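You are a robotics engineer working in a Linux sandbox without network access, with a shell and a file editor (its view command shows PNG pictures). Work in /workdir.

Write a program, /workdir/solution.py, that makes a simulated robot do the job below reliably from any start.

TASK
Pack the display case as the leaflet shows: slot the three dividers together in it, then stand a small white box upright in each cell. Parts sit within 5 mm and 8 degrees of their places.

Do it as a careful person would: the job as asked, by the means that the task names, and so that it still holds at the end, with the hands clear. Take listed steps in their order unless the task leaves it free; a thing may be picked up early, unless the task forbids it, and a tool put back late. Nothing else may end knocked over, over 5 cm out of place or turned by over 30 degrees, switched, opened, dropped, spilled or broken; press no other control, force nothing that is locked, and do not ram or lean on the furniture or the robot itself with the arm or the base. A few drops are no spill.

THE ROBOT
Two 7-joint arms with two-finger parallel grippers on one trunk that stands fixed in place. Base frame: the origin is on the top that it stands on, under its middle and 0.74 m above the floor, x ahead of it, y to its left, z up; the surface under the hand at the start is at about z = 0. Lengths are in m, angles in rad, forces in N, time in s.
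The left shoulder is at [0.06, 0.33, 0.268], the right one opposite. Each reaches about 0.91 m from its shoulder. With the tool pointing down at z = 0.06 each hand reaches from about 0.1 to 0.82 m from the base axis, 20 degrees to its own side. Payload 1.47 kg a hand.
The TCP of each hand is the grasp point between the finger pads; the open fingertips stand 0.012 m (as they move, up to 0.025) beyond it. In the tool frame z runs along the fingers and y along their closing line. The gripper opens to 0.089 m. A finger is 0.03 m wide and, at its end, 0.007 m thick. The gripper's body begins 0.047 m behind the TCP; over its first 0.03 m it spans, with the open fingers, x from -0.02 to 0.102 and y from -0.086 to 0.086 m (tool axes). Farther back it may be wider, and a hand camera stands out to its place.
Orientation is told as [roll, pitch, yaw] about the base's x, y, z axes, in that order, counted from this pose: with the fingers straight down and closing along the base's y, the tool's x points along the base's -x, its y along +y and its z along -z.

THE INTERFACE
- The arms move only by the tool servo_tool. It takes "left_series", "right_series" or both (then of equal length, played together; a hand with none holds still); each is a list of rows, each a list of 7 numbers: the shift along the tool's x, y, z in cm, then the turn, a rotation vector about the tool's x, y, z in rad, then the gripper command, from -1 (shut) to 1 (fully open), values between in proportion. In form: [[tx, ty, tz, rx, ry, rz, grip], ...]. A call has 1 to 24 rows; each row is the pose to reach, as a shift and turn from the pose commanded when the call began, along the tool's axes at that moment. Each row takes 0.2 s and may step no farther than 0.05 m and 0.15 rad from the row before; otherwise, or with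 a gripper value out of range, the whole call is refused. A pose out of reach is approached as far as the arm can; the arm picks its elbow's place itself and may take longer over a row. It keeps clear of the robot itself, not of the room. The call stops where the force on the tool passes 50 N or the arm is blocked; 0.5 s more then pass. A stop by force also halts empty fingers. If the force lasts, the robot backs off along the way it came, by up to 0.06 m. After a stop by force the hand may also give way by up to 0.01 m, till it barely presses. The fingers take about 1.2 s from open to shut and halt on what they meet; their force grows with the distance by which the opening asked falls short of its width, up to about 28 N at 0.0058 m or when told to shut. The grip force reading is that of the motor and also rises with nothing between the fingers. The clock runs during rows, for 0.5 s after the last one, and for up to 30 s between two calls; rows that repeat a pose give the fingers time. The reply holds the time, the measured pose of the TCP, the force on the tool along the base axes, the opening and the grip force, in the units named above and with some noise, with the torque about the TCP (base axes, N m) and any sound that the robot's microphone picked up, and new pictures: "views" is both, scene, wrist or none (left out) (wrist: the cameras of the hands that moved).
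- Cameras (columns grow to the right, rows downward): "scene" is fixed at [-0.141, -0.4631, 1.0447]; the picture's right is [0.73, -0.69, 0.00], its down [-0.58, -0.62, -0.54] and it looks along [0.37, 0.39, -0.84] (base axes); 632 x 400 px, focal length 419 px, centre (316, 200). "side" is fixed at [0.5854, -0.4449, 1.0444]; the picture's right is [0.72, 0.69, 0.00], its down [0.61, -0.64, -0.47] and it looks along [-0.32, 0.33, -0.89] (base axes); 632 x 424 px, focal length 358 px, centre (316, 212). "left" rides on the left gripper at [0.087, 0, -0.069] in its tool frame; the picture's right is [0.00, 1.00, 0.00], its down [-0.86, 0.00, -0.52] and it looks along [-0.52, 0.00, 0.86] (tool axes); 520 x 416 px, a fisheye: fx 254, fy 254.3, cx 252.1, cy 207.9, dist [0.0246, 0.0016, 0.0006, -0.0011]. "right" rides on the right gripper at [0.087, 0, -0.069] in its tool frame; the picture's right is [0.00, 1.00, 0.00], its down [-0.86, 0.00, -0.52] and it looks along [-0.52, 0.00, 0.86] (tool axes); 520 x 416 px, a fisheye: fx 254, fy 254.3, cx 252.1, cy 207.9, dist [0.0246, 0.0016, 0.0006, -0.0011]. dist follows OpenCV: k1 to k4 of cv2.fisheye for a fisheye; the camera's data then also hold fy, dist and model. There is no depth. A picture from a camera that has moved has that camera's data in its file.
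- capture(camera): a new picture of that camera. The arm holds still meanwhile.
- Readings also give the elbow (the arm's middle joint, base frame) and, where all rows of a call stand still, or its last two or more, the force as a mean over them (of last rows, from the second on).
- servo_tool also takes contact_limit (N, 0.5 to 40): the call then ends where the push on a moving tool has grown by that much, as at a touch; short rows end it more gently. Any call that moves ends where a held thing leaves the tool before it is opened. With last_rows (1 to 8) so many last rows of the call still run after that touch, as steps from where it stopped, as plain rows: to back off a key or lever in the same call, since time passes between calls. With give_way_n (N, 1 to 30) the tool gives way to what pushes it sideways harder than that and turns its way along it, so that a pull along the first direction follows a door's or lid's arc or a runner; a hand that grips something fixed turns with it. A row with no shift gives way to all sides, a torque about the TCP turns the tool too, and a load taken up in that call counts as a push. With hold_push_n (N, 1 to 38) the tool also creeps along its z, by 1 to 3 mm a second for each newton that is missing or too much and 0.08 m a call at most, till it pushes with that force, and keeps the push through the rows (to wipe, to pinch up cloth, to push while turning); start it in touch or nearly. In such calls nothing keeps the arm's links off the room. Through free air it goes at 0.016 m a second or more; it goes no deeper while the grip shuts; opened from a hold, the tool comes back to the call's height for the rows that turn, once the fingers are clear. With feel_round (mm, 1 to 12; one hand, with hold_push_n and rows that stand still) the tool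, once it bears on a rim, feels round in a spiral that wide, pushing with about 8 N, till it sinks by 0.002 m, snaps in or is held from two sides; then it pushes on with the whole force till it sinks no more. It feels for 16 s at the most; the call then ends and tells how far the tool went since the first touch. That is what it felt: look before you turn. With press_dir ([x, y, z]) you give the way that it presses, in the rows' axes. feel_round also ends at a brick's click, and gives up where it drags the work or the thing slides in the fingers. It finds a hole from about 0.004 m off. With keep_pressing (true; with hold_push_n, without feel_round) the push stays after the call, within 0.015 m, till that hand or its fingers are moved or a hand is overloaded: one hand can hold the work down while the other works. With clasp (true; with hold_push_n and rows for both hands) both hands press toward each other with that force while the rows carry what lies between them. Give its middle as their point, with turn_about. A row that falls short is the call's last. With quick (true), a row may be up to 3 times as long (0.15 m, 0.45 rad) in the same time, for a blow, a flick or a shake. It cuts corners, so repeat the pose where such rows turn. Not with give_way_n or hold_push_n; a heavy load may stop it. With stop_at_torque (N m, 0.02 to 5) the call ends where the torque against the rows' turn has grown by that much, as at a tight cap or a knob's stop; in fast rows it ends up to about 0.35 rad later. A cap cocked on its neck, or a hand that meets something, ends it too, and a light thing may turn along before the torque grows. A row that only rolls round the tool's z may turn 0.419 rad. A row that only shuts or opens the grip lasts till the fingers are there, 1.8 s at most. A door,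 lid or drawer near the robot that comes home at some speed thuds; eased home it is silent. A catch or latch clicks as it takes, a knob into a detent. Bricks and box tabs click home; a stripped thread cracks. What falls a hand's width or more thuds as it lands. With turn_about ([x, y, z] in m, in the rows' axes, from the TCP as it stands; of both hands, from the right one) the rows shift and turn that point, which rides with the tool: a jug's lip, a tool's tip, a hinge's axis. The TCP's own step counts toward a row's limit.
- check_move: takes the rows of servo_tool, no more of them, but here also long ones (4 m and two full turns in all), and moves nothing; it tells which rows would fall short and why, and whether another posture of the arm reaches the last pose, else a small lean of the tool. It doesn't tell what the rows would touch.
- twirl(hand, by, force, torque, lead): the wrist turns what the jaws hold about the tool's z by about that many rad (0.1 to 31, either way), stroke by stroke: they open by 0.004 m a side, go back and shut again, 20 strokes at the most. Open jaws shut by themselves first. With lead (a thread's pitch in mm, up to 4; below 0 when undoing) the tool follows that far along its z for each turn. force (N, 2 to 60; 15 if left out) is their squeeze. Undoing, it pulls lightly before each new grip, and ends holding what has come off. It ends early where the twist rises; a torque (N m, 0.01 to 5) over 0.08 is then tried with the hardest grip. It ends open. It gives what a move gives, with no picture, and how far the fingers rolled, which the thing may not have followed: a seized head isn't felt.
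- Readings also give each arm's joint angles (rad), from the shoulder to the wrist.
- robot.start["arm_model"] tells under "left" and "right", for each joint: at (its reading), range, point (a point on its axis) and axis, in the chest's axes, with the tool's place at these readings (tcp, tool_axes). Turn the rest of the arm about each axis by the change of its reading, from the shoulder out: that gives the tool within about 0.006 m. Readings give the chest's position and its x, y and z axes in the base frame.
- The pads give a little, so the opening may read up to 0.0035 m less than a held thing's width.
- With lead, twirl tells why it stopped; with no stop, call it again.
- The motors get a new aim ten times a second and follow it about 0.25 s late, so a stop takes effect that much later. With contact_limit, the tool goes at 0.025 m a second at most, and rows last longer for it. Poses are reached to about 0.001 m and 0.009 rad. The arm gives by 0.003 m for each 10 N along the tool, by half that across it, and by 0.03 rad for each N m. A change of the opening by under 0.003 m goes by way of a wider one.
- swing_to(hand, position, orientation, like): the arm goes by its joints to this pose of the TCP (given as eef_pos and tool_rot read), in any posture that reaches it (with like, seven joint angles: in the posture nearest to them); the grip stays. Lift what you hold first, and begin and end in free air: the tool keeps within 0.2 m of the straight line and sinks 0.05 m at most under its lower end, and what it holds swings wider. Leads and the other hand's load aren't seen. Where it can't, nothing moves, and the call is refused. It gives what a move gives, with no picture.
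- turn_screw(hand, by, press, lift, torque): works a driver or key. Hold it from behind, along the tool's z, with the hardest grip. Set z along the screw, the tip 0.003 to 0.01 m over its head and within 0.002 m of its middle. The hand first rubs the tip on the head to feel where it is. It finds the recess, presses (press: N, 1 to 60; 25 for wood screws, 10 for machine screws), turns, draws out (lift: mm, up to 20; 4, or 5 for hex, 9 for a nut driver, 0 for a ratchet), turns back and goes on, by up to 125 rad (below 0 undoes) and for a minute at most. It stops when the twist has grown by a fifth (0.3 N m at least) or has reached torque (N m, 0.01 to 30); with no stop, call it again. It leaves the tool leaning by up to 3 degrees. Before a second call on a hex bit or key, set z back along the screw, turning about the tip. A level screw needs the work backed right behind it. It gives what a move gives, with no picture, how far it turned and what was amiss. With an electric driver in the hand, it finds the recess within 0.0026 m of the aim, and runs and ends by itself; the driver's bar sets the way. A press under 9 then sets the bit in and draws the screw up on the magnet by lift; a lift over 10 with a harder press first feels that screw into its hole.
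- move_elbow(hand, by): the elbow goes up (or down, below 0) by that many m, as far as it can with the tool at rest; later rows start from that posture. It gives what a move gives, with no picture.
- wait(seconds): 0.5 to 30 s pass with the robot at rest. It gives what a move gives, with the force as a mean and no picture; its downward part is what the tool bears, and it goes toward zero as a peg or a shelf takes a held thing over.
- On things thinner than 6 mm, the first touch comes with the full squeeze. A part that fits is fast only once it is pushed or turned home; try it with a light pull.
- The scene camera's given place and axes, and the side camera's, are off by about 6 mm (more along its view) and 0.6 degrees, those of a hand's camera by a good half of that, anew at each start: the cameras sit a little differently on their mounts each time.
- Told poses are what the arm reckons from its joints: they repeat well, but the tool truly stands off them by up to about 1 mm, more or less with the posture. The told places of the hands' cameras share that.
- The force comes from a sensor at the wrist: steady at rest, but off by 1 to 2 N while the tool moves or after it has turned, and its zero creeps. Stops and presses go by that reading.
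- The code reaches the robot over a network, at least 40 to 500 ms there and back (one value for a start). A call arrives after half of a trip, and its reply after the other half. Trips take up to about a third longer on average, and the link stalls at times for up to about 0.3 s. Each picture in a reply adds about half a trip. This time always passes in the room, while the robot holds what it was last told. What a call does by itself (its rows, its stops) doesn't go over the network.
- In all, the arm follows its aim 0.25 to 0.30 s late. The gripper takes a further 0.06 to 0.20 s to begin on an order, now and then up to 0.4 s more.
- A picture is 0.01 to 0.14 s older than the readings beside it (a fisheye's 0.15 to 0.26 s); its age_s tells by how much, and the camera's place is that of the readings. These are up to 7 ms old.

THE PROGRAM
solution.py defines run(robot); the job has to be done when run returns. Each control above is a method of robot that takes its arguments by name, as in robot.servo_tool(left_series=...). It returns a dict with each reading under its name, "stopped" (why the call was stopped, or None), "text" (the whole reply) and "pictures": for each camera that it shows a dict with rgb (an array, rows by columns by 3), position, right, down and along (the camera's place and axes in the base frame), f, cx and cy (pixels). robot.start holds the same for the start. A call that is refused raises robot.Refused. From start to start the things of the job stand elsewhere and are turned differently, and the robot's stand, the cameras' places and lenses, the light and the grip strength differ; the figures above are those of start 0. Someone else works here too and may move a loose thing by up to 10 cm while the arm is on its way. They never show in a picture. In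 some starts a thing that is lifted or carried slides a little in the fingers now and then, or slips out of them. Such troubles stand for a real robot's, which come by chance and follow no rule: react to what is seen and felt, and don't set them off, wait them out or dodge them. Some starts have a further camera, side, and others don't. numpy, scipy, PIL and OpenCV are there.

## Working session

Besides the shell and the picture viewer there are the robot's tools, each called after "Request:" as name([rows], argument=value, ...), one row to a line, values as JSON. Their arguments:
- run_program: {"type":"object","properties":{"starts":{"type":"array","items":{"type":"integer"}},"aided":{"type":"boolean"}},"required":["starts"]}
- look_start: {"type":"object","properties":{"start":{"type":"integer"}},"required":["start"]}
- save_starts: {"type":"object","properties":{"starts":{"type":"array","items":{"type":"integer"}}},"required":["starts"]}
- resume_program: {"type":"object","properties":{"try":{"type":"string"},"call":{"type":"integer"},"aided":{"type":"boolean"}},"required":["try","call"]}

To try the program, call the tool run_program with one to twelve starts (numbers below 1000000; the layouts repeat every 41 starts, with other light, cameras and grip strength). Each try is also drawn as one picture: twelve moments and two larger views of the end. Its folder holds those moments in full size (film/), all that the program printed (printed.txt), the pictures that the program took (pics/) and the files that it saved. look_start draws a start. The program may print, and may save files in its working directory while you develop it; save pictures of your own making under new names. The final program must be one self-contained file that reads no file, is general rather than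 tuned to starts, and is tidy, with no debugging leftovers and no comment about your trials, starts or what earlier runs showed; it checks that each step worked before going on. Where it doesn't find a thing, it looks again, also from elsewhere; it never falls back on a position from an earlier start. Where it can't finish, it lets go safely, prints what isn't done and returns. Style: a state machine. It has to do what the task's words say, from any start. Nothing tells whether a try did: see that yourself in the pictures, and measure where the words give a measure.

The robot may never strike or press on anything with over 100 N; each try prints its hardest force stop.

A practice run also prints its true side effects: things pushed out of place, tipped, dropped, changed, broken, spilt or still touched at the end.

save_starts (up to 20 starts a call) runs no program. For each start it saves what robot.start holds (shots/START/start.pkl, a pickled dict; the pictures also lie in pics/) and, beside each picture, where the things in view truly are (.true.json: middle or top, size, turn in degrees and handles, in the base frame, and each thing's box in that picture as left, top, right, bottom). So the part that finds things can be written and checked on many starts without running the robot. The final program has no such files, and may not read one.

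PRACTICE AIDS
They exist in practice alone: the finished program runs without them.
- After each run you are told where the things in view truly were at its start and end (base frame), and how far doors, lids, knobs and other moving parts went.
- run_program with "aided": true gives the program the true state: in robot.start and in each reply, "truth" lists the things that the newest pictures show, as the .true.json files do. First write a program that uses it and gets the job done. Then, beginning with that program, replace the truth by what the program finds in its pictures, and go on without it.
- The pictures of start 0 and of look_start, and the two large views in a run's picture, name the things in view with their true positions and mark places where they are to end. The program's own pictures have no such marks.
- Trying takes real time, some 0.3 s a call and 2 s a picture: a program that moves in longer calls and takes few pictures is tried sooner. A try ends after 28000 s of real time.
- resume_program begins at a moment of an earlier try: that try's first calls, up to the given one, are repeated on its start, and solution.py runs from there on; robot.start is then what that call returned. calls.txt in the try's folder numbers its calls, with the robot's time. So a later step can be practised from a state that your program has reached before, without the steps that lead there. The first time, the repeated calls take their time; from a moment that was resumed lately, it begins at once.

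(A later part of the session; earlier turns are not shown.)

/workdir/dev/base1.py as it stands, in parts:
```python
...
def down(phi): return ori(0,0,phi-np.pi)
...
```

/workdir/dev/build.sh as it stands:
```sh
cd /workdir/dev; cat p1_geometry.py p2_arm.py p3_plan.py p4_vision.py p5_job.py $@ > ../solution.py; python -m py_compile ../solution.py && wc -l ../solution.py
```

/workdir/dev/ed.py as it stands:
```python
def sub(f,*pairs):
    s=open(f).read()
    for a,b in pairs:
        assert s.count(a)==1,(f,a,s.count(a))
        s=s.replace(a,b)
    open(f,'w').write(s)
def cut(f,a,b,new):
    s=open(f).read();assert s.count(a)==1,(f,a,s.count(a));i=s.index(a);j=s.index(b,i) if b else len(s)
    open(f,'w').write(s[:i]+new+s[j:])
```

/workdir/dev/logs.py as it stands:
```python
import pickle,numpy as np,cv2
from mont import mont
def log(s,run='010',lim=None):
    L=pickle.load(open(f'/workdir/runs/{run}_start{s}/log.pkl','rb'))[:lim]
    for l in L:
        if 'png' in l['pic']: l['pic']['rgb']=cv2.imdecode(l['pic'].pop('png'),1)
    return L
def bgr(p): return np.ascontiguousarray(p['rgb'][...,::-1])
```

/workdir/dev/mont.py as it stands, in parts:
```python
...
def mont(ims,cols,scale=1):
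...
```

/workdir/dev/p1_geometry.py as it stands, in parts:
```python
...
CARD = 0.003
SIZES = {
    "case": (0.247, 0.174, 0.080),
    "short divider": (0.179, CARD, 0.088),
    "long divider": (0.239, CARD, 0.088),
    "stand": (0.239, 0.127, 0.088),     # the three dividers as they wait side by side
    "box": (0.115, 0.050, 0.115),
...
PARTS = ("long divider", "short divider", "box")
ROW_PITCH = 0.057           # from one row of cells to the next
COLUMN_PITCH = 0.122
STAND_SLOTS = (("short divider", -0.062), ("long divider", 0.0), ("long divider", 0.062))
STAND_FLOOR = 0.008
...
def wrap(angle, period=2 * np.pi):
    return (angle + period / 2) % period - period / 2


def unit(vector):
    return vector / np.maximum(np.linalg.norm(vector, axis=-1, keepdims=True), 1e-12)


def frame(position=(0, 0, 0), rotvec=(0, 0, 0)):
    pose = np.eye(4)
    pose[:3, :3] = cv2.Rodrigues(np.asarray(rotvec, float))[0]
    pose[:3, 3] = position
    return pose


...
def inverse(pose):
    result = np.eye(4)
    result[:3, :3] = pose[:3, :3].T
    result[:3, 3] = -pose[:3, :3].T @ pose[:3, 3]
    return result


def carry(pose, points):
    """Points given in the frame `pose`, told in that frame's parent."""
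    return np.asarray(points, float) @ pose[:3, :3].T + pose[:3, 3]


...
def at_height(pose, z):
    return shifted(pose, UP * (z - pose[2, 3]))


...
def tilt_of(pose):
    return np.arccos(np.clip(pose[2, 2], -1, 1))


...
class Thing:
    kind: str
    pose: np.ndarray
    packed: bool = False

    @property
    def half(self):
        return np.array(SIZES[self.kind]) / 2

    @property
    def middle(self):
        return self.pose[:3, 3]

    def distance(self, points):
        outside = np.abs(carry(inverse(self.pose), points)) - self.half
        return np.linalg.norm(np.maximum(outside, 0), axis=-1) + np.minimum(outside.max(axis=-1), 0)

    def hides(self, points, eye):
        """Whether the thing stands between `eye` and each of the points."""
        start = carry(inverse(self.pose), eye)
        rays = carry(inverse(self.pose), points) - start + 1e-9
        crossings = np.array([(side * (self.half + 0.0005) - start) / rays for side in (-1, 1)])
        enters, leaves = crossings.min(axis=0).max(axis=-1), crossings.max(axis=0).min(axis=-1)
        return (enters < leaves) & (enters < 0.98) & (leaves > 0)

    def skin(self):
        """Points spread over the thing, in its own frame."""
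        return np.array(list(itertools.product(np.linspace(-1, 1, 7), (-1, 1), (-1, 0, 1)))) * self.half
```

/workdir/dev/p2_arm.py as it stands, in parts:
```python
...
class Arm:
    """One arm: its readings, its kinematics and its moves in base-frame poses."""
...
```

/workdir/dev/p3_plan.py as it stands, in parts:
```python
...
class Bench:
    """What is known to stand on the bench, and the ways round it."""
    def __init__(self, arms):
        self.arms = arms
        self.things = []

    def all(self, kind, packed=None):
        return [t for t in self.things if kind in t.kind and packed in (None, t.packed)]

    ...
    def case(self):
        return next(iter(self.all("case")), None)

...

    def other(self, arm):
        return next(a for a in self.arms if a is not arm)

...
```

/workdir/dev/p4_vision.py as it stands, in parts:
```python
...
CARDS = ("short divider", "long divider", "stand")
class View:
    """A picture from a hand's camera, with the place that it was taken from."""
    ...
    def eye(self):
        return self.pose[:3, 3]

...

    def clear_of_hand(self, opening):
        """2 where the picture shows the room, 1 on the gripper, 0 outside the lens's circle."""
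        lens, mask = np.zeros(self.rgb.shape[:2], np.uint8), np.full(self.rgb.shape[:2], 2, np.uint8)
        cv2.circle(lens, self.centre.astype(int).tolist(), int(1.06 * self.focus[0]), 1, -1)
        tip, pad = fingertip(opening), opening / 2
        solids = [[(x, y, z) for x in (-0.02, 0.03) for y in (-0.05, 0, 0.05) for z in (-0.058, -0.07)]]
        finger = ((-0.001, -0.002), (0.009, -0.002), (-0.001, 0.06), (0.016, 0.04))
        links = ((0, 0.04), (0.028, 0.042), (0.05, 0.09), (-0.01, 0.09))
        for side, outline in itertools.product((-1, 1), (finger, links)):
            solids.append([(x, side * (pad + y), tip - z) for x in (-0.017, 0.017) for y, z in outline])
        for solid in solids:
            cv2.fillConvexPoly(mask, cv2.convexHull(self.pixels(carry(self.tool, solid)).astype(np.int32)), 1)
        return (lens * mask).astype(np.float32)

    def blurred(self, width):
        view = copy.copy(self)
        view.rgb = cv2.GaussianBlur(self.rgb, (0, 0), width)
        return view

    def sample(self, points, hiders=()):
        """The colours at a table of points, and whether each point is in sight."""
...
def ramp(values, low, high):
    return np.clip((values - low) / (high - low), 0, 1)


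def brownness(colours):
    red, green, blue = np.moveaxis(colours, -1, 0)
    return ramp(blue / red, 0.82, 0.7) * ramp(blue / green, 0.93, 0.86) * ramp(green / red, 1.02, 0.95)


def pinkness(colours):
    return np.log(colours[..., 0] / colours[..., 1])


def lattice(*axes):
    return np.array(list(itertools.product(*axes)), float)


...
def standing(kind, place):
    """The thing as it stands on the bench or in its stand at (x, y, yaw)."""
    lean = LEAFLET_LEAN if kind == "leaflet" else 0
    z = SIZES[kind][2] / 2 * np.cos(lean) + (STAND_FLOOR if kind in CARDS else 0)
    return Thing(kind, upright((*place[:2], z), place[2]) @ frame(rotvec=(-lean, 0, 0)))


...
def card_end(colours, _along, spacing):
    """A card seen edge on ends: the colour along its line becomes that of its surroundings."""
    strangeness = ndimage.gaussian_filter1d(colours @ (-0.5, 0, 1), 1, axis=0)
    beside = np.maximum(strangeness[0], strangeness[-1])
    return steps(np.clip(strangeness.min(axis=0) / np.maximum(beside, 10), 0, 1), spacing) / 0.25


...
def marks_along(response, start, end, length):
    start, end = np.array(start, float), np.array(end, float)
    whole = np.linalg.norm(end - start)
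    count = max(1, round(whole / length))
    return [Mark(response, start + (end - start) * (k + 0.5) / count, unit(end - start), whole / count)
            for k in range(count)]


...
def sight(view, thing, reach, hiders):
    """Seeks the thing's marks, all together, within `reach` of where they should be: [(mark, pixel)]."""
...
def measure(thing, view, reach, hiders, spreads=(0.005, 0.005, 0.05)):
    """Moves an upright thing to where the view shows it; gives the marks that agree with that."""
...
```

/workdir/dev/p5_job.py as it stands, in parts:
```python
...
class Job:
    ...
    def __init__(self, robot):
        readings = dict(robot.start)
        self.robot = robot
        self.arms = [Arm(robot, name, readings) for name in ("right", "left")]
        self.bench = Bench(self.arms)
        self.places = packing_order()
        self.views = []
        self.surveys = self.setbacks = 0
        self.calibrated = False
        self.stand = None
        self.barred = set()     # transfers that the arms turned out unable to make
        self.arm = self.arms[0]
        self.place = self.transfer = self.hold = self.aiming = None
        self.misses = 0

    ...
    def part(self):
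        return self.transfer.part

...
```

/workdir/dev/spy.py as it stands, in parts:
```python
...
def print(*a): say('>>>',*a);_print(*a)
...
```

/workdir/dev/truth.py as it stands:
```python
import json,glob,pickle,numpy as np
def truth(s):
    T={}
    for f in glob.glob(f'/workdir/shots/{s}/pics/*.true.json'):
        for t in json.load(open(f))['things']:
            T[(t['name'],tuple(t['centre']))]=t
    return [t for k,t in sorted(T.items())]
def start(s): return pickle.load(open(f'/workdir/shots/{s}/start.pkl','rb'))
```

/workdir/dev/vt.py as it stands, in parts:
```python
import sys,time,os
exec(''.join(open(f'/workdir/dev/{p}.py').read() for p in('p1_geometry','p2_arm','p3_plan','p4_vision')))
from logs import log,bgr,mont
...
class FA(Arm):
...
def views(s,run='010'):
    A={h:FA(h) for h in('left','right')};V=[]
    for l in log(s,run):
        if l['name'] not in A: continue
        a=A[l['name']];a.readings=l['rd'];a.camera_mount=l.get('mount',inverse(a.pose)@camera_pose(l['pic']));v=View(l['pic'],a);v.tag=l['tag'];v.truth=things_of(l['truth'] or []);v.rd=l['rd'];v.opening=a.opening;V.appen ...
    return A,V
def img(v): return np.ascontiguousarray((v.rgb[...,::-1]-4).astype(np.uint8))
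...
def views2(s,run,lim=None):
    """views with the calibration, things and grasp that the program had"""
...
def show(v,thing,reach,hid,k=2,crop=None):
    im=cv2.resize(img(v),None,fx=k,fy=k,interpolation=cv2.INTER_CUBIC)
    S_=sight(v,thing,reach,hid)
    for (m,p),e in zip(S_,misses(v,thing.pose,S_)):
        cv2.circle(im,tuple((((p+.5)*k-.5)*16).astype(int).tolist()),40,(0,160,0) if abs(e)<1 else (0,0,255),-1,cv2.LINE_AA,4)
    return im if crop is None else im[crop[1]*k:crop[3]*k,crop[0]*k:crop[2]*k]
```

```bash
cd /workdir; for s in 82 83 85 86 87 89 91 92 93 94 96 98; do echo "== $s $(grep -c . runs/016_start$s/out.txt) misses: $(grep -o 'misses [0-9]*' runs/016_start$s/out.txt | cut -d' ' -f2 | tr '\n' ' ')"; grep -E "DROP|LANDED" runs/016_start$s/out.txt | sed 's/DROP at//; s/LANDED//; s/divider//; s/  */ /g' | paste - - ; done; sed -n '8,22p' runs/016_start87/out.txt | cut -c1-170
```

```text
== 82 40 misses: 0 0 0 0 0 0 
 1 of 14 [ 525.3 -240.9]	 box [ 469. -248. 25.] 90
 1 of 10 [ 299.7 -106.4]	 box [ 323. -218. 25.] 90
 2 of 5 [300. 171.4]	 box [407. 175. 25.] 90
== 83 25 misses: 
 3 of 11 [259.7 464.4]	 short [258. 504. 52.] 4
 7 of 8 [313.9 280.8]	 long [322. 305. 96.] 27
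 20 of 23 [246.6 239.3]	 long [216. 282. 71.] 62
 4 of 9 [334.8 169.1]	 box [332. 12. 58.] 90
 20 of 22 [346.1 177.2]	 box [350. 158. 138.] 0
 4 of 10 [195.6 159. ]	 box [133. 68. 25.] 90
== 85 818 misses: 0 0 0 
 18 of 26 [ 335. -310.8]	 box [ 351. -308. 142.] 10
 3 of 9 [231.6 -74.7]	 box [ 57. -95. 25.] 90
 16 of 23 [ 272.5 -155.1]	 box [ 242. -207. 146.] 10
 9 of 10 [ 227.5 -310.7]	 box [ 285. -331. 116.] 90
== 86 248 misses: 0 0 0 0 
 0 of 8 [154.1 24.9]	 box [100. -68. 58.] 90
 13 of 15 [244.1 190.3]	 box [266. 154. 149.] 0
 6 of 12 [ 405.9 -149. ]	 box [ 339. -232. 25.] 90
 4 of 6 [400. -72.5]	 box [406. -34. 39.] 75
 4 of 11 [ 283.1 -185.6]	 box [ 214. -104. 25.] 90
== 87 23 misses: 0 0 
== 89 155 misses: 0 0 0 0 
 25 of 29 [ 358.9 -225.6]	 box [ 470. -229. 25.] 90
 9 of 14 [ 251.4 -291.9]	 box [ 231. -317. 145.] 11
 1 of 19 [ 176.3 -576.4]	 box [ 124. -635. 58.] 0
 6 of 17 [ 369.8 -377.8]	 box [ 411. -442. 58.] 0
 5 of 18 [ 371. -470.8]	 box [ 214. -493. 58.] 90
== 91 42 misses: 0 0 0 0 0 0 
 0 of 11 [419.5 -68.6]	 box [438. -63. 58.] 0
 8 of 15 [190.3 98.5]	 box [ 77. 140. 25.] 90
 5 of 24 [ 231.2 -154.3]	 box [ 230. -166. 58.] 0
== 92 29 misses: 0 
 10 of 21 [349.8 301.2]	 long [327. 315. 19.] 66
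 11 of 21 [336.4 269.5]	 3 of 5 [367. 186.2]
 box [461. 151. 25.] 90	 8 of 21 [ 425.6 -128.9]
 box [ 321. -170. 58.] 90	 10 of 16 [305. 112.2]
 box [269. 57. 61.] 90	
== 93 23 misses: 
 9 of 14 [300.2 346.9]	 short [319. 325. 60.] 90
 5 of 10 [350.2 360.6]	 long [295. 456. 55.] 97
 10 of 11 [256.3 220.1]	 long [249. 255. 55.] 91
 7 of 10 [300.8 243.2]	 box [281. 192. 78.] 20
 22 of 23 [341.7 189. ]	 box [358. 180. 138.] 0
 0 of 13 [ 108.5 -136.1]	 box [ 108. -157. 58.] 0
== 94 25 misses: 
 8 of 9 [284.3 250.2]	 short [294. 298. 92.] 26
 10 of 11 [313. 220.9]	 long [301. 286. 57.] 79
 8 of 9 [256. 220.5]	 long [234. 255. 67.] 63
 6 of 9 [309.1 239.9]	 box [213. -28. 58.] 90
 11 of 24 [395.4 3. ]	 box [309. 10. 25.] 90
 4 of 8 [307.6 242.6]	 box [263. 192. 49.] 90
== 96 17 misses: 
 9 of 10 [287.8 100.4]	 short [275. 142. 91.] 32
== 98 30 misses: 0 0 
 13 of 25 [278. 382.8]	 long [265. 387. 47.] 21
 8 of 13 [282.5 174.3]	 box [250. 186. 107.] 42
 4 of 9 [423.3 60.4]	 box [413. 136. 58.] 90
 2 of 6 [339. 301.4]	 box [454. 296. 25.] 90
>>> The long divider is not where it was.
256 #25 search [('ca', 285, -249), ('le', 602, -201), ('lo', 300, 101), ('bo', 454, -265), ('bo', 217, -543), ('bo', 178, -437), ('bo', 112, -753), ('bo', 396, -577), ('b
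256 #25 choose the far long divider right cost 0.0 lean 0.0 off -30 [299.9 101.1] 
>>> The long divider is not where it was.
280 #28 search [('ca', 285, -249), ('le', 602, -201), ('bo', 454, -265), ('bo', 217, -543), ('bo', 178, -437), ('bo', 112, -753), ('bo', 396, -577), ('bo', 483, -748), ('
280 #28 choose the far long divider right cost 0.0 lean 0.0 off -30 [242.5 122.6] 
   stop row 18 (right hand): the force on the tool changed by as much as [ 313.5 -218.5   85. ] F [-0.1, -0.7, 0.6] M [0.08, 0.06, 0.0]
   stop row 11 (right hand): the force on the tool changed by as much as [ 317.7 -219.6  115. ] F [-0.2, 0.8, 2.0] M [0.06, -0.02, 0.0]
   354 #35 press misses 0
354 #35 choose the near long divider right cost 0.2 lean 0.0 off -30 [300.7 101.2] 
>>> The long divider is not where it was.
374 #38 search [('ca', 285, -249), ('le', 602, -201), ('bo', 454, -265), ('bo', 217, -543), ('bo', 178, -437), ('bo', 112, -753), ('bo', 396, -577), ('bo', 483, -748), ('
374 #38 choose the near long divider right cost 0.2 lean 0.0 off -30 [300.   98.7] 
>>> The long divider is not where it was.
>>> Not in place: the near long divider, the far left box, the far right box, the near left box, the near right box, the middle left box, the middle right box.
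```

```bash
cd /workdir; for s in 92 94 96; do echo == $s; grep -B3 -A3 -m1 "slipped out" runs/016_start$s/out.txt | cut -c1-150; done; echo; for s in 85 86 89; do echo == $s; grep -E "check|refused" runs/016_start$s/out.txt | cut -c1-110 | sed 's/[0-9.]\+/N/g' | sort | uniq -c | sort -rn | head -3;  grep choose runs/016_start$s/out.txt | sed -n '6,12p' | cut -c1-100; done; grep -B2 -A3 "not where" runs/016_start98/out.txt | cut -c1-140; sed -n 6,7p runs/016_start87/out.txt
```

```text
== 92
LANDED box [ 321. -170.   58.] 90
533 #60 choose the near left box right cost 0.0 lean 0.0 off 0 [ 473.8 -106. ] 
   stop row 3 (right hand): the held thing left the tool; the commanded  [ 475.1 -106.3  261. ] F [0.4, -0.2, -0.2] M [0.04, 0.06, 0.0]
>>> Setback: the box slipped out of the fingers
567 #64 choose the near left box right cost 0.0 lean 0.0 off 0 [ 474.6 -105.5] 
DROP at 10 of 16 [305.  112.2]
LANDED box [269.  57.  61.] 90
== 94
LANDED long divider [234. 255.  67.] 63
376 #46 choose the far left box left cost 0.0 lean 0.0 off 0 [193.5 -15.4] 
   stop row 3 (left hand): the held thing left the tool; the commanded p [194.4 -13.5 145.7] F [0.3, 0.0, -0.3] M [0.01, 0.05, 0.0]
>>> Setback: the box slipped out of the fingers
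408 #49 choose the far left box left cost 0.0 lean 0.0 off 0 [194.8 -14.5] 
DROP at 6 of 9 [309.1 239.9]
LANDED box [213. -28.  58.] 90
== 96
DROP at 9 of 10 [287.8 100.4]
LANDED short divider [275. 142.  91.] 32
226 #27 choose the far long divider left cost 0.0 lean 0.0 off -30 [307.4 406.3] 
>>> Setback: the long divider slipped out of the fingers
254 #31 choose the far long divider left cost 0.0 lean 0.0 off -30 [307.3 407.1] 
>>> The long divider is not where it was.
275 #34 search [('ca', 285, 100), ('le', 591, 158), ('lo', 252, 435), ('bo', 110, -122), ('bo', 450, -308), ('bo', 442, -102), ('bo', 256, -375), ('bo

== 85
381 #47 choose the far right box right cost 0.0 lean 0.0 off 0 [ 178.  -677.2] 
385 #48 choose the far right box right cost 0.0 lean 0.0 off 0 [ 520.7 -690.8] 
391 #49 choose the far right box right cost 0.0 lean 0.0 off 0 [ 519.8 -690. ] 
396 #50 choose the far right box right cost 0.0 lean 0.0 off 0 [ 520.1 -532.5] 
405 #51 choose the far right box right cost 0.0 lean 0.0 off 0 [ 519.5 -532. ] 
410 #52 choose the far right box right cost 0.2 lean 0.0 off 0 [ 519.9 -690.3] 
416 #53 choose the far right box right cost 0.2 lean 0.0 off 0 [ 519.9 -690.5] 
== 86
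      1    check: left hand would fall short: ro row N: the arm would meet the other arm; short by N m and N 
568 #55 choose the near left box right cost 0.0 lean 0.0 off 0 [ 470.9 -118.1] 
674 #65 choose the near right box right cost 0.0 lean 0.0 off 0 [ 372.4 -274.5] 
688 #66 choose the near right box right cost 0.0 lean 0.0 off 0 [ 372.3 -273.4] 
701 #67 choose the near right box right cost 0.0 lean 0.0 off 0 [ 248.5 -134.7] 
712 #68 choose the near right box right cost 0.0 lean 0.0 off 0 [ 251.1 -134.6] 
726 #69 choose the near right box left cost 0.0 lean 0.0 off 0 [ 251.1 -134.6] 
756 #70 choose the near right box right cost 0.5 lean 0.2 off -2 [ 372.3 -272.8] 
== 89
534 #53 choose the near left box right cost 0.1 lean 0.0 off 0 [ 310.  -547.9] 
613 #63 choose the near right box right cost 1.2 lean -0.2 off 2 [ 132.4 -471. ] 
624 #64 choose the near right box right cost 0.8 lean 0.0 off 0 [ 123.4 -635.5] 
631 #65 choose the near right box right cost 0.8 lean 0.0 off 0 [ 123.5 -634.7] 
635 #66 choose the near right box right cost 0.8 lean 0.0 off 0 [ 123.3 -634.6] 
647 #67 choose the near right box right cost 0.8 lean 0.0 off 0 [ 123.9 -635. ] 
651 #68 choose the near right box right cost 1.0 lean 0.2 off 2 [ 123.9 -635. ] 
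   217 #23 press misses 0
217 #23 choose the far long divider left cost 0.0 lean 0.0 off -30 [307.2 561.2] 
>>> The long divider is not where it was.
238 #26 search [('ca', 285, 250), ('le', 605, 232), ('lo', 369, 565), ('bo', 526, -102), ('bo', 149, -135), ('bo', 451, 292), ('bo', 424, -1
238 #26 choose the far long divider left cost 0.0 lean 0.0 off -30 [369.1 565.2] 
   stop row 18 (left hand): the force on the tool changed by as much as  [313.5 280.2  86.1] F [0.2, 0.1, 0.7] M [0.06, 0.02, -0.01]
   236 #22 press misses 0
236 #22 choose the far long divider right cost 0.0 lean 0.0 off -30 [242.3 124.1] 
```

```bash
cd /workdir/dev; cat > t_x2.py <<'E'
from vt import *
V=views2(87,'016',42);ims=[]
for v in V:
    if v.tag=='approach' and v.part.kind=='long divider':
        p=copy.copy(v.part);hid=[t for t in v.things if np.linalg.norm(t.middle-p.middle)>1e-4]
        m=measure(p,v,.012,hid);print(v.i,len(m),[k.response.__name__ for k in m if abs(k.along[1])>.5],p.middle*1e3)
        ims.append(show(v,p,.004,hid,2,(130,0,380,330)))
cv2.imwrite('/workdir/v/a.png',mont(ims[:3],3))
E
python t_x2.py
```

```text
23 19 [] [243.4  123.69  52.  ]
26 14 [] [300.96 100.67  52.  ]
29 14 ['card_end'] [243.75 123.7   52.  ]
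36 14 [] [301.06 101.07  52.  ]
39 21 [] [299.88  98.76  52.  ]
```

View /workdir/v/a.png

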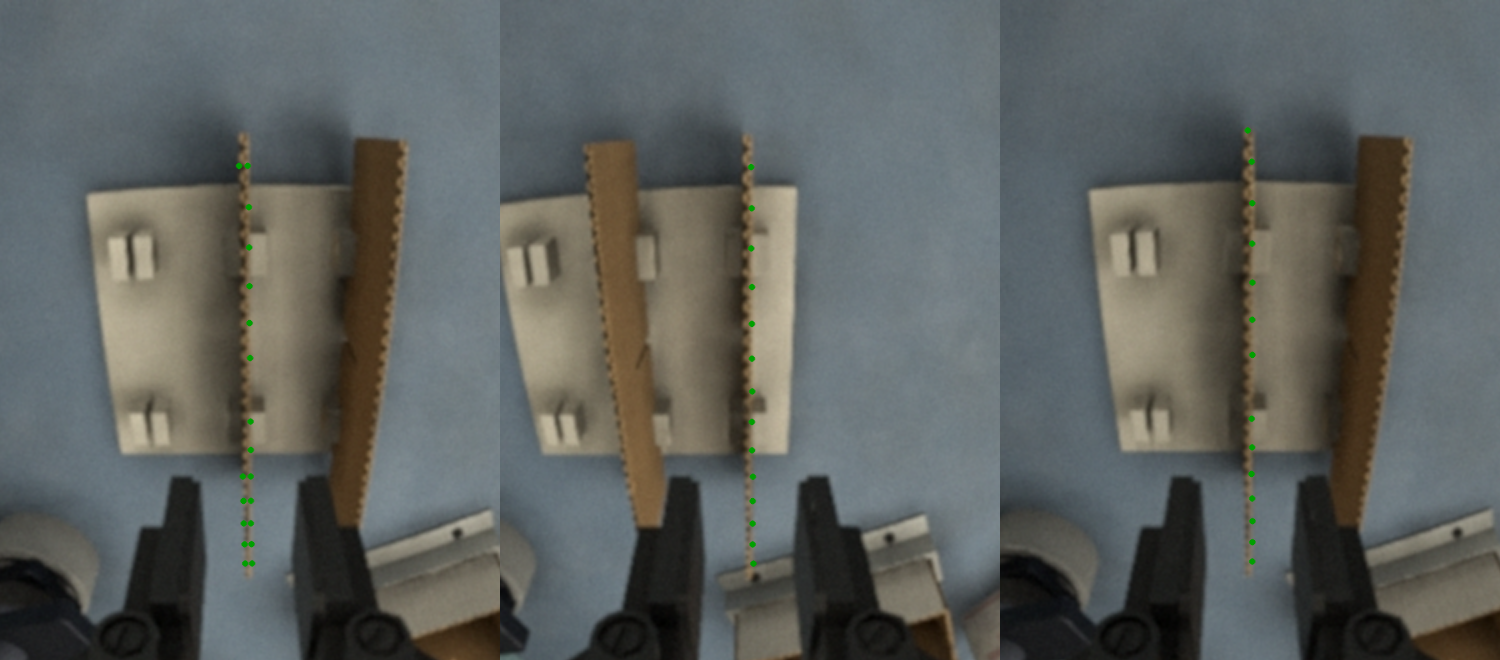

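```bash
cd /workdir/dev; cat > mk_fall.py <<'E'
import pickle,glob,sys,numpy as np
run=sys.argv[1]
for f in sorted(glob.glob(f'/workdir/runs/{run}_*/log.pkl')):
    L=pickle.load(open(f,'rb'));s=f.split('start')[1].split('/')[0];out=[]
    stand=next(t for l in L for t in l['truth'] if t['name']=='divider stand')
    i=0
    while i<len(L):
        if L[i]['tag']=='far':
            j=i
            while j<len(L) and L[j]['tag'] in('far','close'): j+=1
            kind=L[i]['part'][0];nm={'box':'small white box'}.get(kind,kind)
            c=[t for l in L[i:j] for t in l['truth'] if t['name']==nm and all(np.linalg.norm(np.array(t['centre'])-p[:3,3])>.012 for k,p,_ in L[i]['things'] if k==kind)]
            out.append(dict(s=s,i=i,kind=kind,L=L[i:j],stand=stand,true=c,n=j-i));i=j
        i+=1
    pickle.dump(out,open(f'/workdir/data/fall_{run}_{s}.pkl','wb'));print(s,[(o['kind'][:3],o['n']) for o in out])
E
python mk_fall.py 016 | tr '\n' ' '; cat >> vt.py <<'E'
def mkview(l):
    a=FA(l['name']);a.readings=l['rd'];a.camera_mount=l['mount'];a.camera_error=l['cal'];p=dict(l['pic']);p['rgb']=cv2.imdecode(p['png'],1)
    v=View(p,a);v.tag=l['tag'];return v
def falls(pat='*'):
    import glob,pickle
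    return [o for f in sorted(glob.glob(f'/workdir/data/fall_{pat}.pkl')) for o in pickle.load(open(f,'rb'))]
E
python - <<'E'
from vt import *
ims=[]
for o in falls():
    if o['kind']!='box':
        im=img(mkview(o['L'][min(2,o['n']-1)]))[:330,60:450].copy();cv2.putText(im,f"{o['s']} {o['i']}",(5,20),0,.6,(0,255,255),2);ims.append(im)
cv2.imwrite('/workdir/v/a.png',mont(ims[:12],4))
E
```

```text
82 [('box', 6), ('box', 6), ('box', 6)] 83 [('sho', 6), ('lon', 6), ('lon', 6), ('box', 6), ('box', 6), ('box', 6)] 85 [('box', 6), ('box', 6), ('box', 6), ('box', 6)] 86 [('box', 6), ('box', 6), ('box', 6), ('box', 6), ('box', 6)] 87 [] 89 [('box', 6), ('box', 6), ('box', 2), ('box', 2), ('box', 6)] 91 [('box', 2), ('box', 6), ('box', 2)] 92 [('lon', 6), ('lon', 2), ('box', 6), ('box', 6), ('box', 6)] 93 [('sho', 6), ('lon', 6), ('lon', 6), ('box', 6), ('box', 6), ('box', 2)] 94 [('sho', 6), ('lon', 6), ('lon', 6), ('box', 6), ('box', 6), ('box', 6)] 96 [('sho', 6)] 98 [('lon', 6), ('box', 6), ('box', 6), ('box', 6)] 
```

View /workdir/v/a.png

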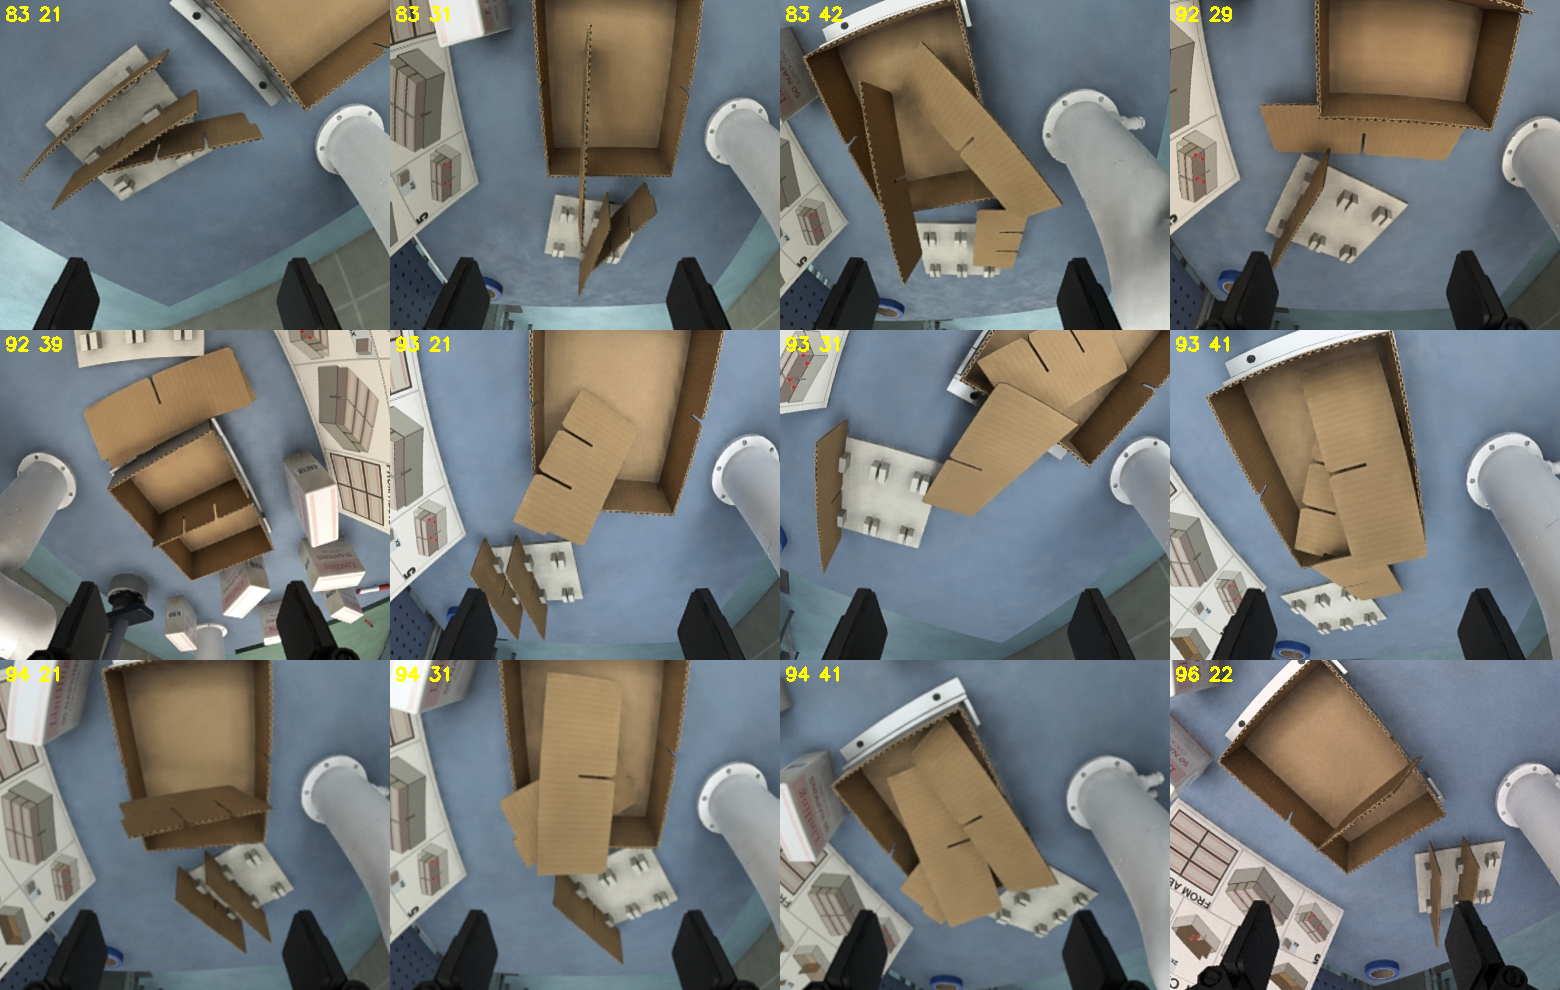

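```bash
cd /workdir/dev; cat > p4b_fallen.py <<'E'


# ------------------------------------------------------------------------------ parts in any pose
# Trial poses are rated by how much they explain of what the known things leave unexplained
# in the views, and are then improved by small random changes.

SLANTS = 8                  # classes of direction for the edges in a picture
BLURS = (7, 3, 1)           # pixels, from the rough search to the fine one
BAND = (0.017, 0.040)       # the heights of the pink band on a box's two faces


def edge_maps(rgb):
    """For each slant, how clearly (0 to 1) each pixel lies on the crest of an edge with that slant."""
    shade = cv2.GaussianBlur(np.log(rgb + 12), (0, 0), 1.1)
    gradients = (cv2.Sobel(shade, -1, 1, 0) + 1j * cv2.Sobel(shade, -1, 0, 1)) / 8
    gradient = np.sqrt(np.mean(gradients ** 2, axis=-1))
    size, angle = np.abs(gradient), np.angle(gradient)
    rows, columns = np.indices(size.shape, np.float32)
    beside = [cv2.remap(size, columns + s * np.cos(angle), rows + s * np.sin(angle), cv2.INTER_LINEAR) for s in (-1, 1)]
    crest = ramp(size, 0.008, 0.03) * (size >= np.maximum(*beside))
    return [crest * ramp(np.abs(wrap(angle - np.pi * (k / SLANTS + 0.5), np.pi)), 0.55, 0.25) for k in range(SLANTS)]


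class Evidence:
    """What a view shows of a part's colour, and of edges, that the known solids do not account for."""

    def __init__(self, view, kind, solids):
        self.view = view
        self.depth, owners, sketch = self.draw(view.rays(), view.eye, solids)
        shown = cv2.erode((view.clear > 1.5).astype(np.float32), np.ones((7, 7)))
        self.depth = self.depth * shown
        rgb = view.blurred(1).rgb
        if kind == "box":
            fits = ramp(rgb[..., 2] / rgb[..., 0], 1.17, 1.05) * (1 - brownness(rgb)) * ramp(rgb[..., 0], 35, 55)
            alike = [solid.kind not in (*CARDS, "floor") for solid in solids]
        else:
            fits = brownness(rgb)
            alike = [solid.kind in (*CARDS, "floor", "wall", "leaflet", "hand") for solid in solids]
        explained = cv2.dilate(np.float32([*alike, False])[owners], np.ones((5, 5)))
        gain = (fits * (1 - 0.85 * explained) - 1.2 * (1 - fits)) * shown
        edges = [seen * shown * (1 - cv2.dilate(known, np.ones((7, 7))))
                 for seen, known in zip(edge_maps(view.rgb), edge_maps(sketch))]
        near_colour = cv2.dilate(fits, np.ones((7, 7)))
        self.gains = [cv2.GaussianBlur(gain, (0, 0), blur / 2) for blur in BLURS]
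        self.edges = [np.float16([np.minimum(cv2.GaussianBlur(edge * near_colour, (0, 0), blur) * 2.5 * blur, 1)
                                  for edge in edges]) for blur in BLURS]

    @staticmethod
    def draw(rays, eye, solids):
        """Along each ray: the distance to the first solid, its number, and a colour for its face."""
        depth = eye[2] / np.maximum(-rays[..., 2], 0.01)
        owners, sketch = np.full(depth.shape, -1), np.zeros(rays.shape, np.float32)
        palettes = np.exp(np.random.default_rng(0).uniform(3, 7, (len(solids), 3, 3)))
        for number, solid in enumerate(solids):
            way = solid.middle - eye
            near = np.nonzero(rays @ way > np.sqrt(max(way @ way - solid.half @ solid.half, 0)))
            distances, faces = solid.entry(eye, rays[near])
            first = distances < depth[near]
            pixels = tuple(index[first] for index in near)
            depth[pixels], owners[pixels], sketch[pixels] = distances[first], number, palettes[number, faces[first]]
        return depth, owners, sketch

    def cells(self, points):
        """The pixels that show the points, as places, rows and columns, and whether the points are in sight."""
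        pixels = self.view.pixels(points)
        columns, rows = np.moveaxis(np.clip(pixels + 0.5, 0, np.array(self.depth.shape[::-1]) - 1).astype(int), -1, 0)
        seen = np.sum((points - self.view.eye) ** 2, axis=-1) < (self.depth[rows, columns] + 0.004) ** 2
        return pixels, rows, columns, seen & (rows > 0)

    def rate(self, shape, poses, level):
        """How well the part's bulk and its edges agree with the view, for each of the poses."""
        axes, middles = poses[:, :3, :3], poses[:, None, :3, 3]
        bulk, tails, heads = (points @ np.swapaxes(axes, 1, 2) + middles for points in (shape.bulk, shape.tails, shape.heads))
        eyes = (self.view.eye - middles) @ axes
        _, rows, columns, seen = self.cells(bulk)
        colour = (self.gains[level][rows, columns] * seen).mean(axis=1) * (0.15 + np.abs(unit(eyes[:, 0])) @ shape.areas)
        pixels, rows, columns, seen = self.cells(tails)
        way = self.view.pixels(heads) - pixels
        slants = np.rint(np.arctan2(way[..., 1], way[..., 0]) * SLANTS / np.pi).astype(int) % SLANTS
        seen &= ((eyes - shape.tails) * shape.sides).max(axis=-1) > 0
        return colour + 1.5 * (self.edges[level][slants, rows, columns] * seen).mean(axis=1, dtype=float)


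class Shape:
    """Points in a part's bulk, and short pieces of its edges with the sides from which they show."""

    def __init__(self, kind, spacing):
        x, y, z = self.half = np.array(SIZES[kind]) / 2
        self.areas = np.array([y * z, x * z, x * y]) / (x * z)
        counts = np.ceil(self.half / spacing * 1.4).astype(int)
        self.bulk = lattice(*[(np.arange(count) + 0.5) / count * 2 - 1 for count in counts]) * self.half
        if kind == "box":
            corners = lattice((-x, x), (-y, y), (-z, z))
            lines = [(a, b) for a, b in itertools.combinations(corners, 2) if np.sum(a != b) == 1]
        else:
            low = x if kind == "long divider" else x - TAB
            lines = [(-x, z, x, z), (-low, -z, low, -z)]
            lines += [line for s in (-1, 1) for line in ((s * x, z, s * x, 0), (s * low, 0, s * low, -z))]
            lines += 2 * ([(0, 0, 0, -z)] if kind == "long divider" else [(s, 0, s, z) for s in (-ROW_PITCH / 2, ROW_PITCH / 2)])
            lines = [((a, side, b), (c, side, d)) for a, b, c, d in lines for side in (-y, y)]
        marks = [mark for start, end in lines for mark in marks_along(None, start, end, spacing)]
        self.tails = np.array([mark.middle for mark in marks])
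        self.heads = self.tails + 0.002 * np.array([mark.along for mark in marks])
        self.sides = np.sign(self.tails) * np.isclose(np.abs(self.tails), self.half) * (1 if kind == "box" else (0, 1, 0))


def frames(positions, rotvecs):
    poses = np.tile(np.eye(4), (len(positions), 1, 1))
    poses[:, :3, :3], poses[:, :3, 3] = Rotation.from_rotvec(rotvecs).as_matrix(), positions
    return poses


class Finder:
    """Finds one part of a kind, however it lies, in a few views."""

    def __init__(self, kind, views, solids):
        self.kind, self.random = kind, np.random.default_rng(len(views))
        self.evidence = [Evidence(view, kind, solids) for view in views]
        self.shapes = [Shape(kind, spacing) for spacing in (0.04, 0.028, 0.012)]

    def rate(self, poses, level):
        return np.concatenate([np.mean([each.rate(self.shapes[level], chunk, level) for each in self.evidence], axis=0)
                               for chunk in np.array_split(poses, 1 + len(poses) // 2000)])

    def guesses(self, count):
        """Poses at rest round the spots where the views agree on something unexplained."""
        spots = lattice(np.arange(-0.05, 0.75, 0.02), np.arange(-0.9, 0.9, 0.02), np.arange(0.005, 0.17, 0.02))
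        votes = np.zeros(len(spots))
        for each in self.evidence:
            _, rows, columns, seen = each.cells(spots)
            votes += seen * (np.maximum(each.gains[0][rows, columns], -0.5) + each.edges[0][:, rows, columns].max(axis=0))
        spots = self.random.choice(spots[np.argsort(-votes)[:250]], count)
        turns = Rotation.from_quat(self.random.normal(size=(count, 4))).as_euler("ZXY")
        flat = self.random.random(count) < 0.25
        turns[flat, 1:] = np.round(turns[flat, 1:] / (np.pi / 2)) * np.pi / 2
        poses = frames(spots, Rotation.from_euler("ZXY", turns).as_rotvec())
        half = self.shapes[0].half
        poses = poses @ frames(self.random.uniform(-0.6, 0.6, (count, 3)) * half, np.zeros((count, 3)))
        lowest = np.abs(poses[:, 2, :3]) @ half
        poses[:, 2, 3] = np.clip(poses[:, 2, 3], lowest, lowest + 0.12)
        return poses

    def climb(self, poses, level, keep, rounds, tries):
        """Improves the `keep` best of the poses by slides along, and turns about, the part's edges."""
        half, scores = self.shapes[0].half, self.rate(poses, level)
        best = np.argsort(-scores)[:keep]
        poses, scores = poses[best], scores[best]
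        count = len(poses) * tries
        for stride in np.geomspace(0.004, 0.0008, rounds) * BLURS[level]:
            moves = self.random.normal(0, stride, (count, 6)) * (self.random.random((count, 6)) < 0.35)
            pivots = self.random.integers(-1, 2, (count, 3)) * half
            changes = frames(pivots + moves[:, :3], moves[:, 3:] / (0.07, 0.12, 0.12)) @ frames(-pivots, 0 * pivots)
            trials = np.repeat(poses, tries, axis=0) @ changes
            results = self.rate(trials, level)
            winners = results.reshape(-1, tries).argmax(axis=1) + tries * np.arange(len(poses))
            better = results[winners] > scores
            poses[better], scores[better] = trials[winners[better]], results[winners[better]]
        return poses[np.argsort(-scores)]

    def either_way(self, poses):
        return np.concatenate([poses, poses @ frame(rotvec=(np.pi, 0, 0))])

    def search(self):
        """The best pose anywhere in the views, and its rating."""
        poses = self.climb(self.guesses(12000), 0, 300, 8, 6)
        return self.refine(self.climb(poses, 0, 80, 14, 8))

    def refine(self, poses):
        """The best pose near the given ones, and its rating."""
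        poses = self.climb(self.either_way(poses), 1, 40, 16, 10)
        poses = self.climb(self.either_way(poses), 2, 6, 16, 16)
        pose = self.climb(poses, 2, 1, 12, 60)[0]
        if self.kind == "box":
            pose = max((pose @ frame(rotvec=(0, turn, 0)) for turn in np.arange(4) * np.pi / 2), key=self.band)
        return pose, self.rate(pose[None], 2)[0]

    def band(self, pose):
        """How much pinker a box at `pose` is where its band would be than lower down."""
        total = 0
        for each, side in itertools.product(self.evidence, (-1, 1)):
            points = lattice(np.linspace(-0.045, 0.045, 10), [side * SIZES["box"][1] / 2], np.linspace(*BAND, 4))
            points = carry(pose, [points, points * (1, 1, -1)])
            upper, lower = pinkness(each.view.sample(points)[0])
            facing = max(0, side * unit(each.view.eye - points[0].mean(axis=0)) @ pose[:3, 1])
            total += facing * np.sum(np.clip(upper - lower, -0.15, 0.15) * each.cells(points)[3].all(axis=0))
        return total
E
cat > e2.py <<'E'
from ed import *
sub('p1_geometry.py',('''    packed: bool = False

    @property
    def half(self):
        return np.array(SIZES[self.kind]) / 2
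''','''    packed: bool = False
    astray: bool = False    # it has fallen, and does not stand on the bench or in its stand
    size: tuple = None

    @property
    def half(self):
        return np.array(self.size or SIZES[self.kind]) / 2
'''),('''ROW_PITCH = 0.057 ''','''TAB = 0.006             # by which the short divider's upper half is longer, at each end
ROW_PITCH = 0.057 '''))
cut('p1_geometry.py','    def hides(self','    def skin(','''    def entry(self, eye, rays):
        """After how many of its lengths each ray from `eye` meets the thing, and the axis of that face."""
        start, rays = carry(inverse(self.pose), eye), rays @ self.pose[:3, :3] + 1e-9
        crossings = np.array([(side * (self.half + 0.0005) - start) / rays for side in (-1, 1)])
        nearer, leaves = crossings.min(axis=0), crossings.max(axis=0).min(axis=-1)
        enters = nearer.max(axis=-1)
        return np.where((enters < leaves) & (leaves > 0), enters, np.inf), nearer.argmax(axis=-1)

    def hides(self, points, eye):
        """Whether the thing stands between `eye` and each of the points."""
        return self.entry(eye, points - eye)[0] < 0.98

''')
sub('p4_vision.py',('''    def clear_of_hand(''','''    def rays(self):
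        """The direction in which each pixel looks."""
        rows, columns = np.indices(self.clear.shape)
        flat = (np.dstack([columns, rows]) - self.centre) / (self.focus * (1 + self.arm.camera_error[6]))
        angles = np.linspace(0, 1.5, 100)
        angle = np.interp(np.linalg.norm(flat, axis=-1), angles * np.polyval(self.distortion, angles ** 2), angles)
        return np.dstack([unit(flat) * np.sin(angle)[..., None], np.cos(angle)]) @ self.pose[:3, :3].T

    def clear_of_hand('''),
('''np.maximum(beside, 10), 0, 1), spacing) / 0.25''','''np.maximum(beside, 10), 0, 1), spacing, 0.0013) / 0.25'''))
sub('p3_plan.py',('''        self.things = []

''','''        self.things = []
        self.stand = None

'''),('''    def other(self, arm):''','''    def solids(self, skip=()):
        """The things in detail, with what holds the case and the dividers, and the robot's columns."""
        def block(kind, owner, middle, size):
            return Thing(kind, at_height(owner, 0) @ frame(middle), size=size)

        case, (length, width, height) = self.case.pose, SIZES["case"]
        solids = [thing for thing in self.things if thing not in (*skip, self.case)]
        solids.append(block("floor", case, (0, 0, CARD / 2), (length, width, CARD)))
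        for s in (-1, 1):
            solids += [block("wall", case, (s * (length - CARD) / 2, 0, height / 2), (CARD, width, height)),
                       block("wall", case, (0, s * (width - CARD) / 2, height / 2), (length, CARD, height)),
                       block("bracket", case, (s * (length / 2 + 0.004), 0, 0.015), (0.006, width + 0.012, 0.03)),
                       block("bracket", case, (s * (length / 2 + 0.016), 0, 0.002), (0.03, width + 0.012, 0.004))]
        if self.stand:
            solids.append(block("plate", self.stand.pose, (0, 0, STAND_FLOOR / 2), (0.18, 0.18, STAND_FLOOR)))
            solids += [block("jaws", self.stand.pose, (x, y, 0.015), (0.024, 0.024, 0.03))
                       for x in (-0.055, 0.055) for _, y in STAND_SLOTS]
        for arm in self.arms:
            solids += [block("column", frame(arm.shoulder), (0, 0, size[2] / 2), size)
                       for size in ((0.09, 0.09, 0.2), (0.11, 0.11, 0.012))]
        return solids

    def other(self, arm):'''))
s=open('p5_job.py').read().replace('        self.stand = None\n','').replace('self.stand','self.bench.stand');open('p5_job.py','w').write(s)
sub('build.sh',('p4_vision.py','p4_vision.py p4b_fallen.py'))
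sub('vt.py',("'p4_vision')","'p4_vision','p4b_fallen')"))
E
python e2.py; cat >> vt.py <<'E'
class FR:
    import pickle
    start=pickle.load(open('/workdir/shots/0/start.pkl','rb'))
def mkarms():
    rd=dict(FR.start);return [Arm(FR,n,rd) for n in('right','left')]
def mkbench(o,fitted=()):
    B=Bench(mkarms());B.things=[Thing(*t) for t in o['L'][0]['things']]
    for t in B.things:
        for f in fitted:
            if t.packed and t.kind==f.kind and np.linalg.norm(t.middle-f.middle)<.03: t.pose=f.pose
    B.stand=standing('stand',(*o['stand']['centre'][:2],np.radians(o['stand']['yaw'])));return B
def wire(v,things,im=None,col=(0,255,0)):
    im=img(v) if im is None else im
    for t in things:
        C=lattice(*[(-h,h) for h in t.half])
        for a,b in itertools.combinations(C,2):
            if np.sum(a!=b)==1: cv2.polylines(im,[(v.pixels(carry(t.pose,np.linspace(a,b,8)))*16).astype(np.int32)],False,(0,0,255) if col==(0,255,0) and min(a[2],b[2])>0 else col,1,cv2.LINE_AA,4)
    return im
E
cat > t_f1.py <<'E'
from vt import *
import pickle
sel=sys.argv[1];ims=[];fit={};res={}
try: res=pickle.load(open('/workdir/data/fits.pkl','rb'))
except Exception: pass
for o in falls():
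    key=(o['s'],o['i']);F=[v for k,v in res.items() if k[0]==o['s'] and k[1]<o['i']]
    if not(sel==o['kind'][:3] or sel=='card' and o['kind']!='box' or f"{o['s']}_{o['i']}" in sel.split(',')): continue
    B=mkbench(o,F);V=[mkview(l) for l in o['L'][:int(sys.argv[2])]];t0=time.time()
    f=Finder(o['kind'],V,B.solids());t1=time.time();P,sc=f.search();T=Thing(o['kind'],P)
    if len(sys.argv)>3: res[key]=T
    t=min(o['true'],key=lambda t:np.linalg.norm(t['centre']-P[:3,3])) if o['true'] else dict(centre=0,tilt=-1)
    e=(P[:3,3]-t['centre'])*1e3
    print(*key,o['kind'][:3],'%.2f'%sc,e.round(),'tilt %.0f/%d'%(np.degrees(tilt_of(P)),t['tilt']),'%.0f+%.0fs'%(t1-t0,time.time()-t1),'BAD'*int(np.linalg.norm(e)>5))
    v=V[min(2,len(V)-1)];im=wire(v,[T],wire(v,[s for s in B.solids() if s.kind in('bracket','plate','jaws','column')],col=(255,255,0)))[:330,60:450].copy();cv2.putText(im,f"{o['s']} {o['i']}",(5,20),0,.6,(0,255,255),2);ims.append(im)
if len(sys.argv)>3: pickle.dump(res,open('/workdir/data/fits.pkl','wb'))
cv2.imwrite('/workdir/v/a.png',mont(ims[:12],4))
E
python t_f1.py card 6 save
```

```text
83 21 sho 0.65 [1. 1. 2.] tilt 4/4 2+5s 
83 31 lon 0.55 [1. 1. 2.] tilt 29/27 3+6s 
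83 42 lon 0.94 [-1.  1.  1.] tilt 63/62 2+5s 
92 29 lon 1.26 [-0. -1.  1.] tilt 67/66 2+6s 
92 39 lon 0.29 [262. 212.  78.] tilt 86/-1 1+2s BAD
93 21 sho 0.70 [ 0. -0. -0.] tilt 90/90 2+4s 
93 31 lon 1.14 [-0. -1.  0.] tilt 96/97 2+4s 
93 41 lon 0.54 [0. 2. 0.] tilt 91/91 2+4s 
94 21 sho 0.57 [-1.  1.  2.] tilt 26/26 2+5s 
94 31 lon 0.52 [-0.  0.  1.] tilt 79/79 2+5s 
94 41 lon 0.60 [0. 0. 1.] tilt 64/63 2+4s 
96 22 sho 0.57 [-0.  0. -1.] tilt 32/32 2+4s 
98 38 lon 0.28 [  3. -87.  23.] tilt 103/21 2+5s BAD
```

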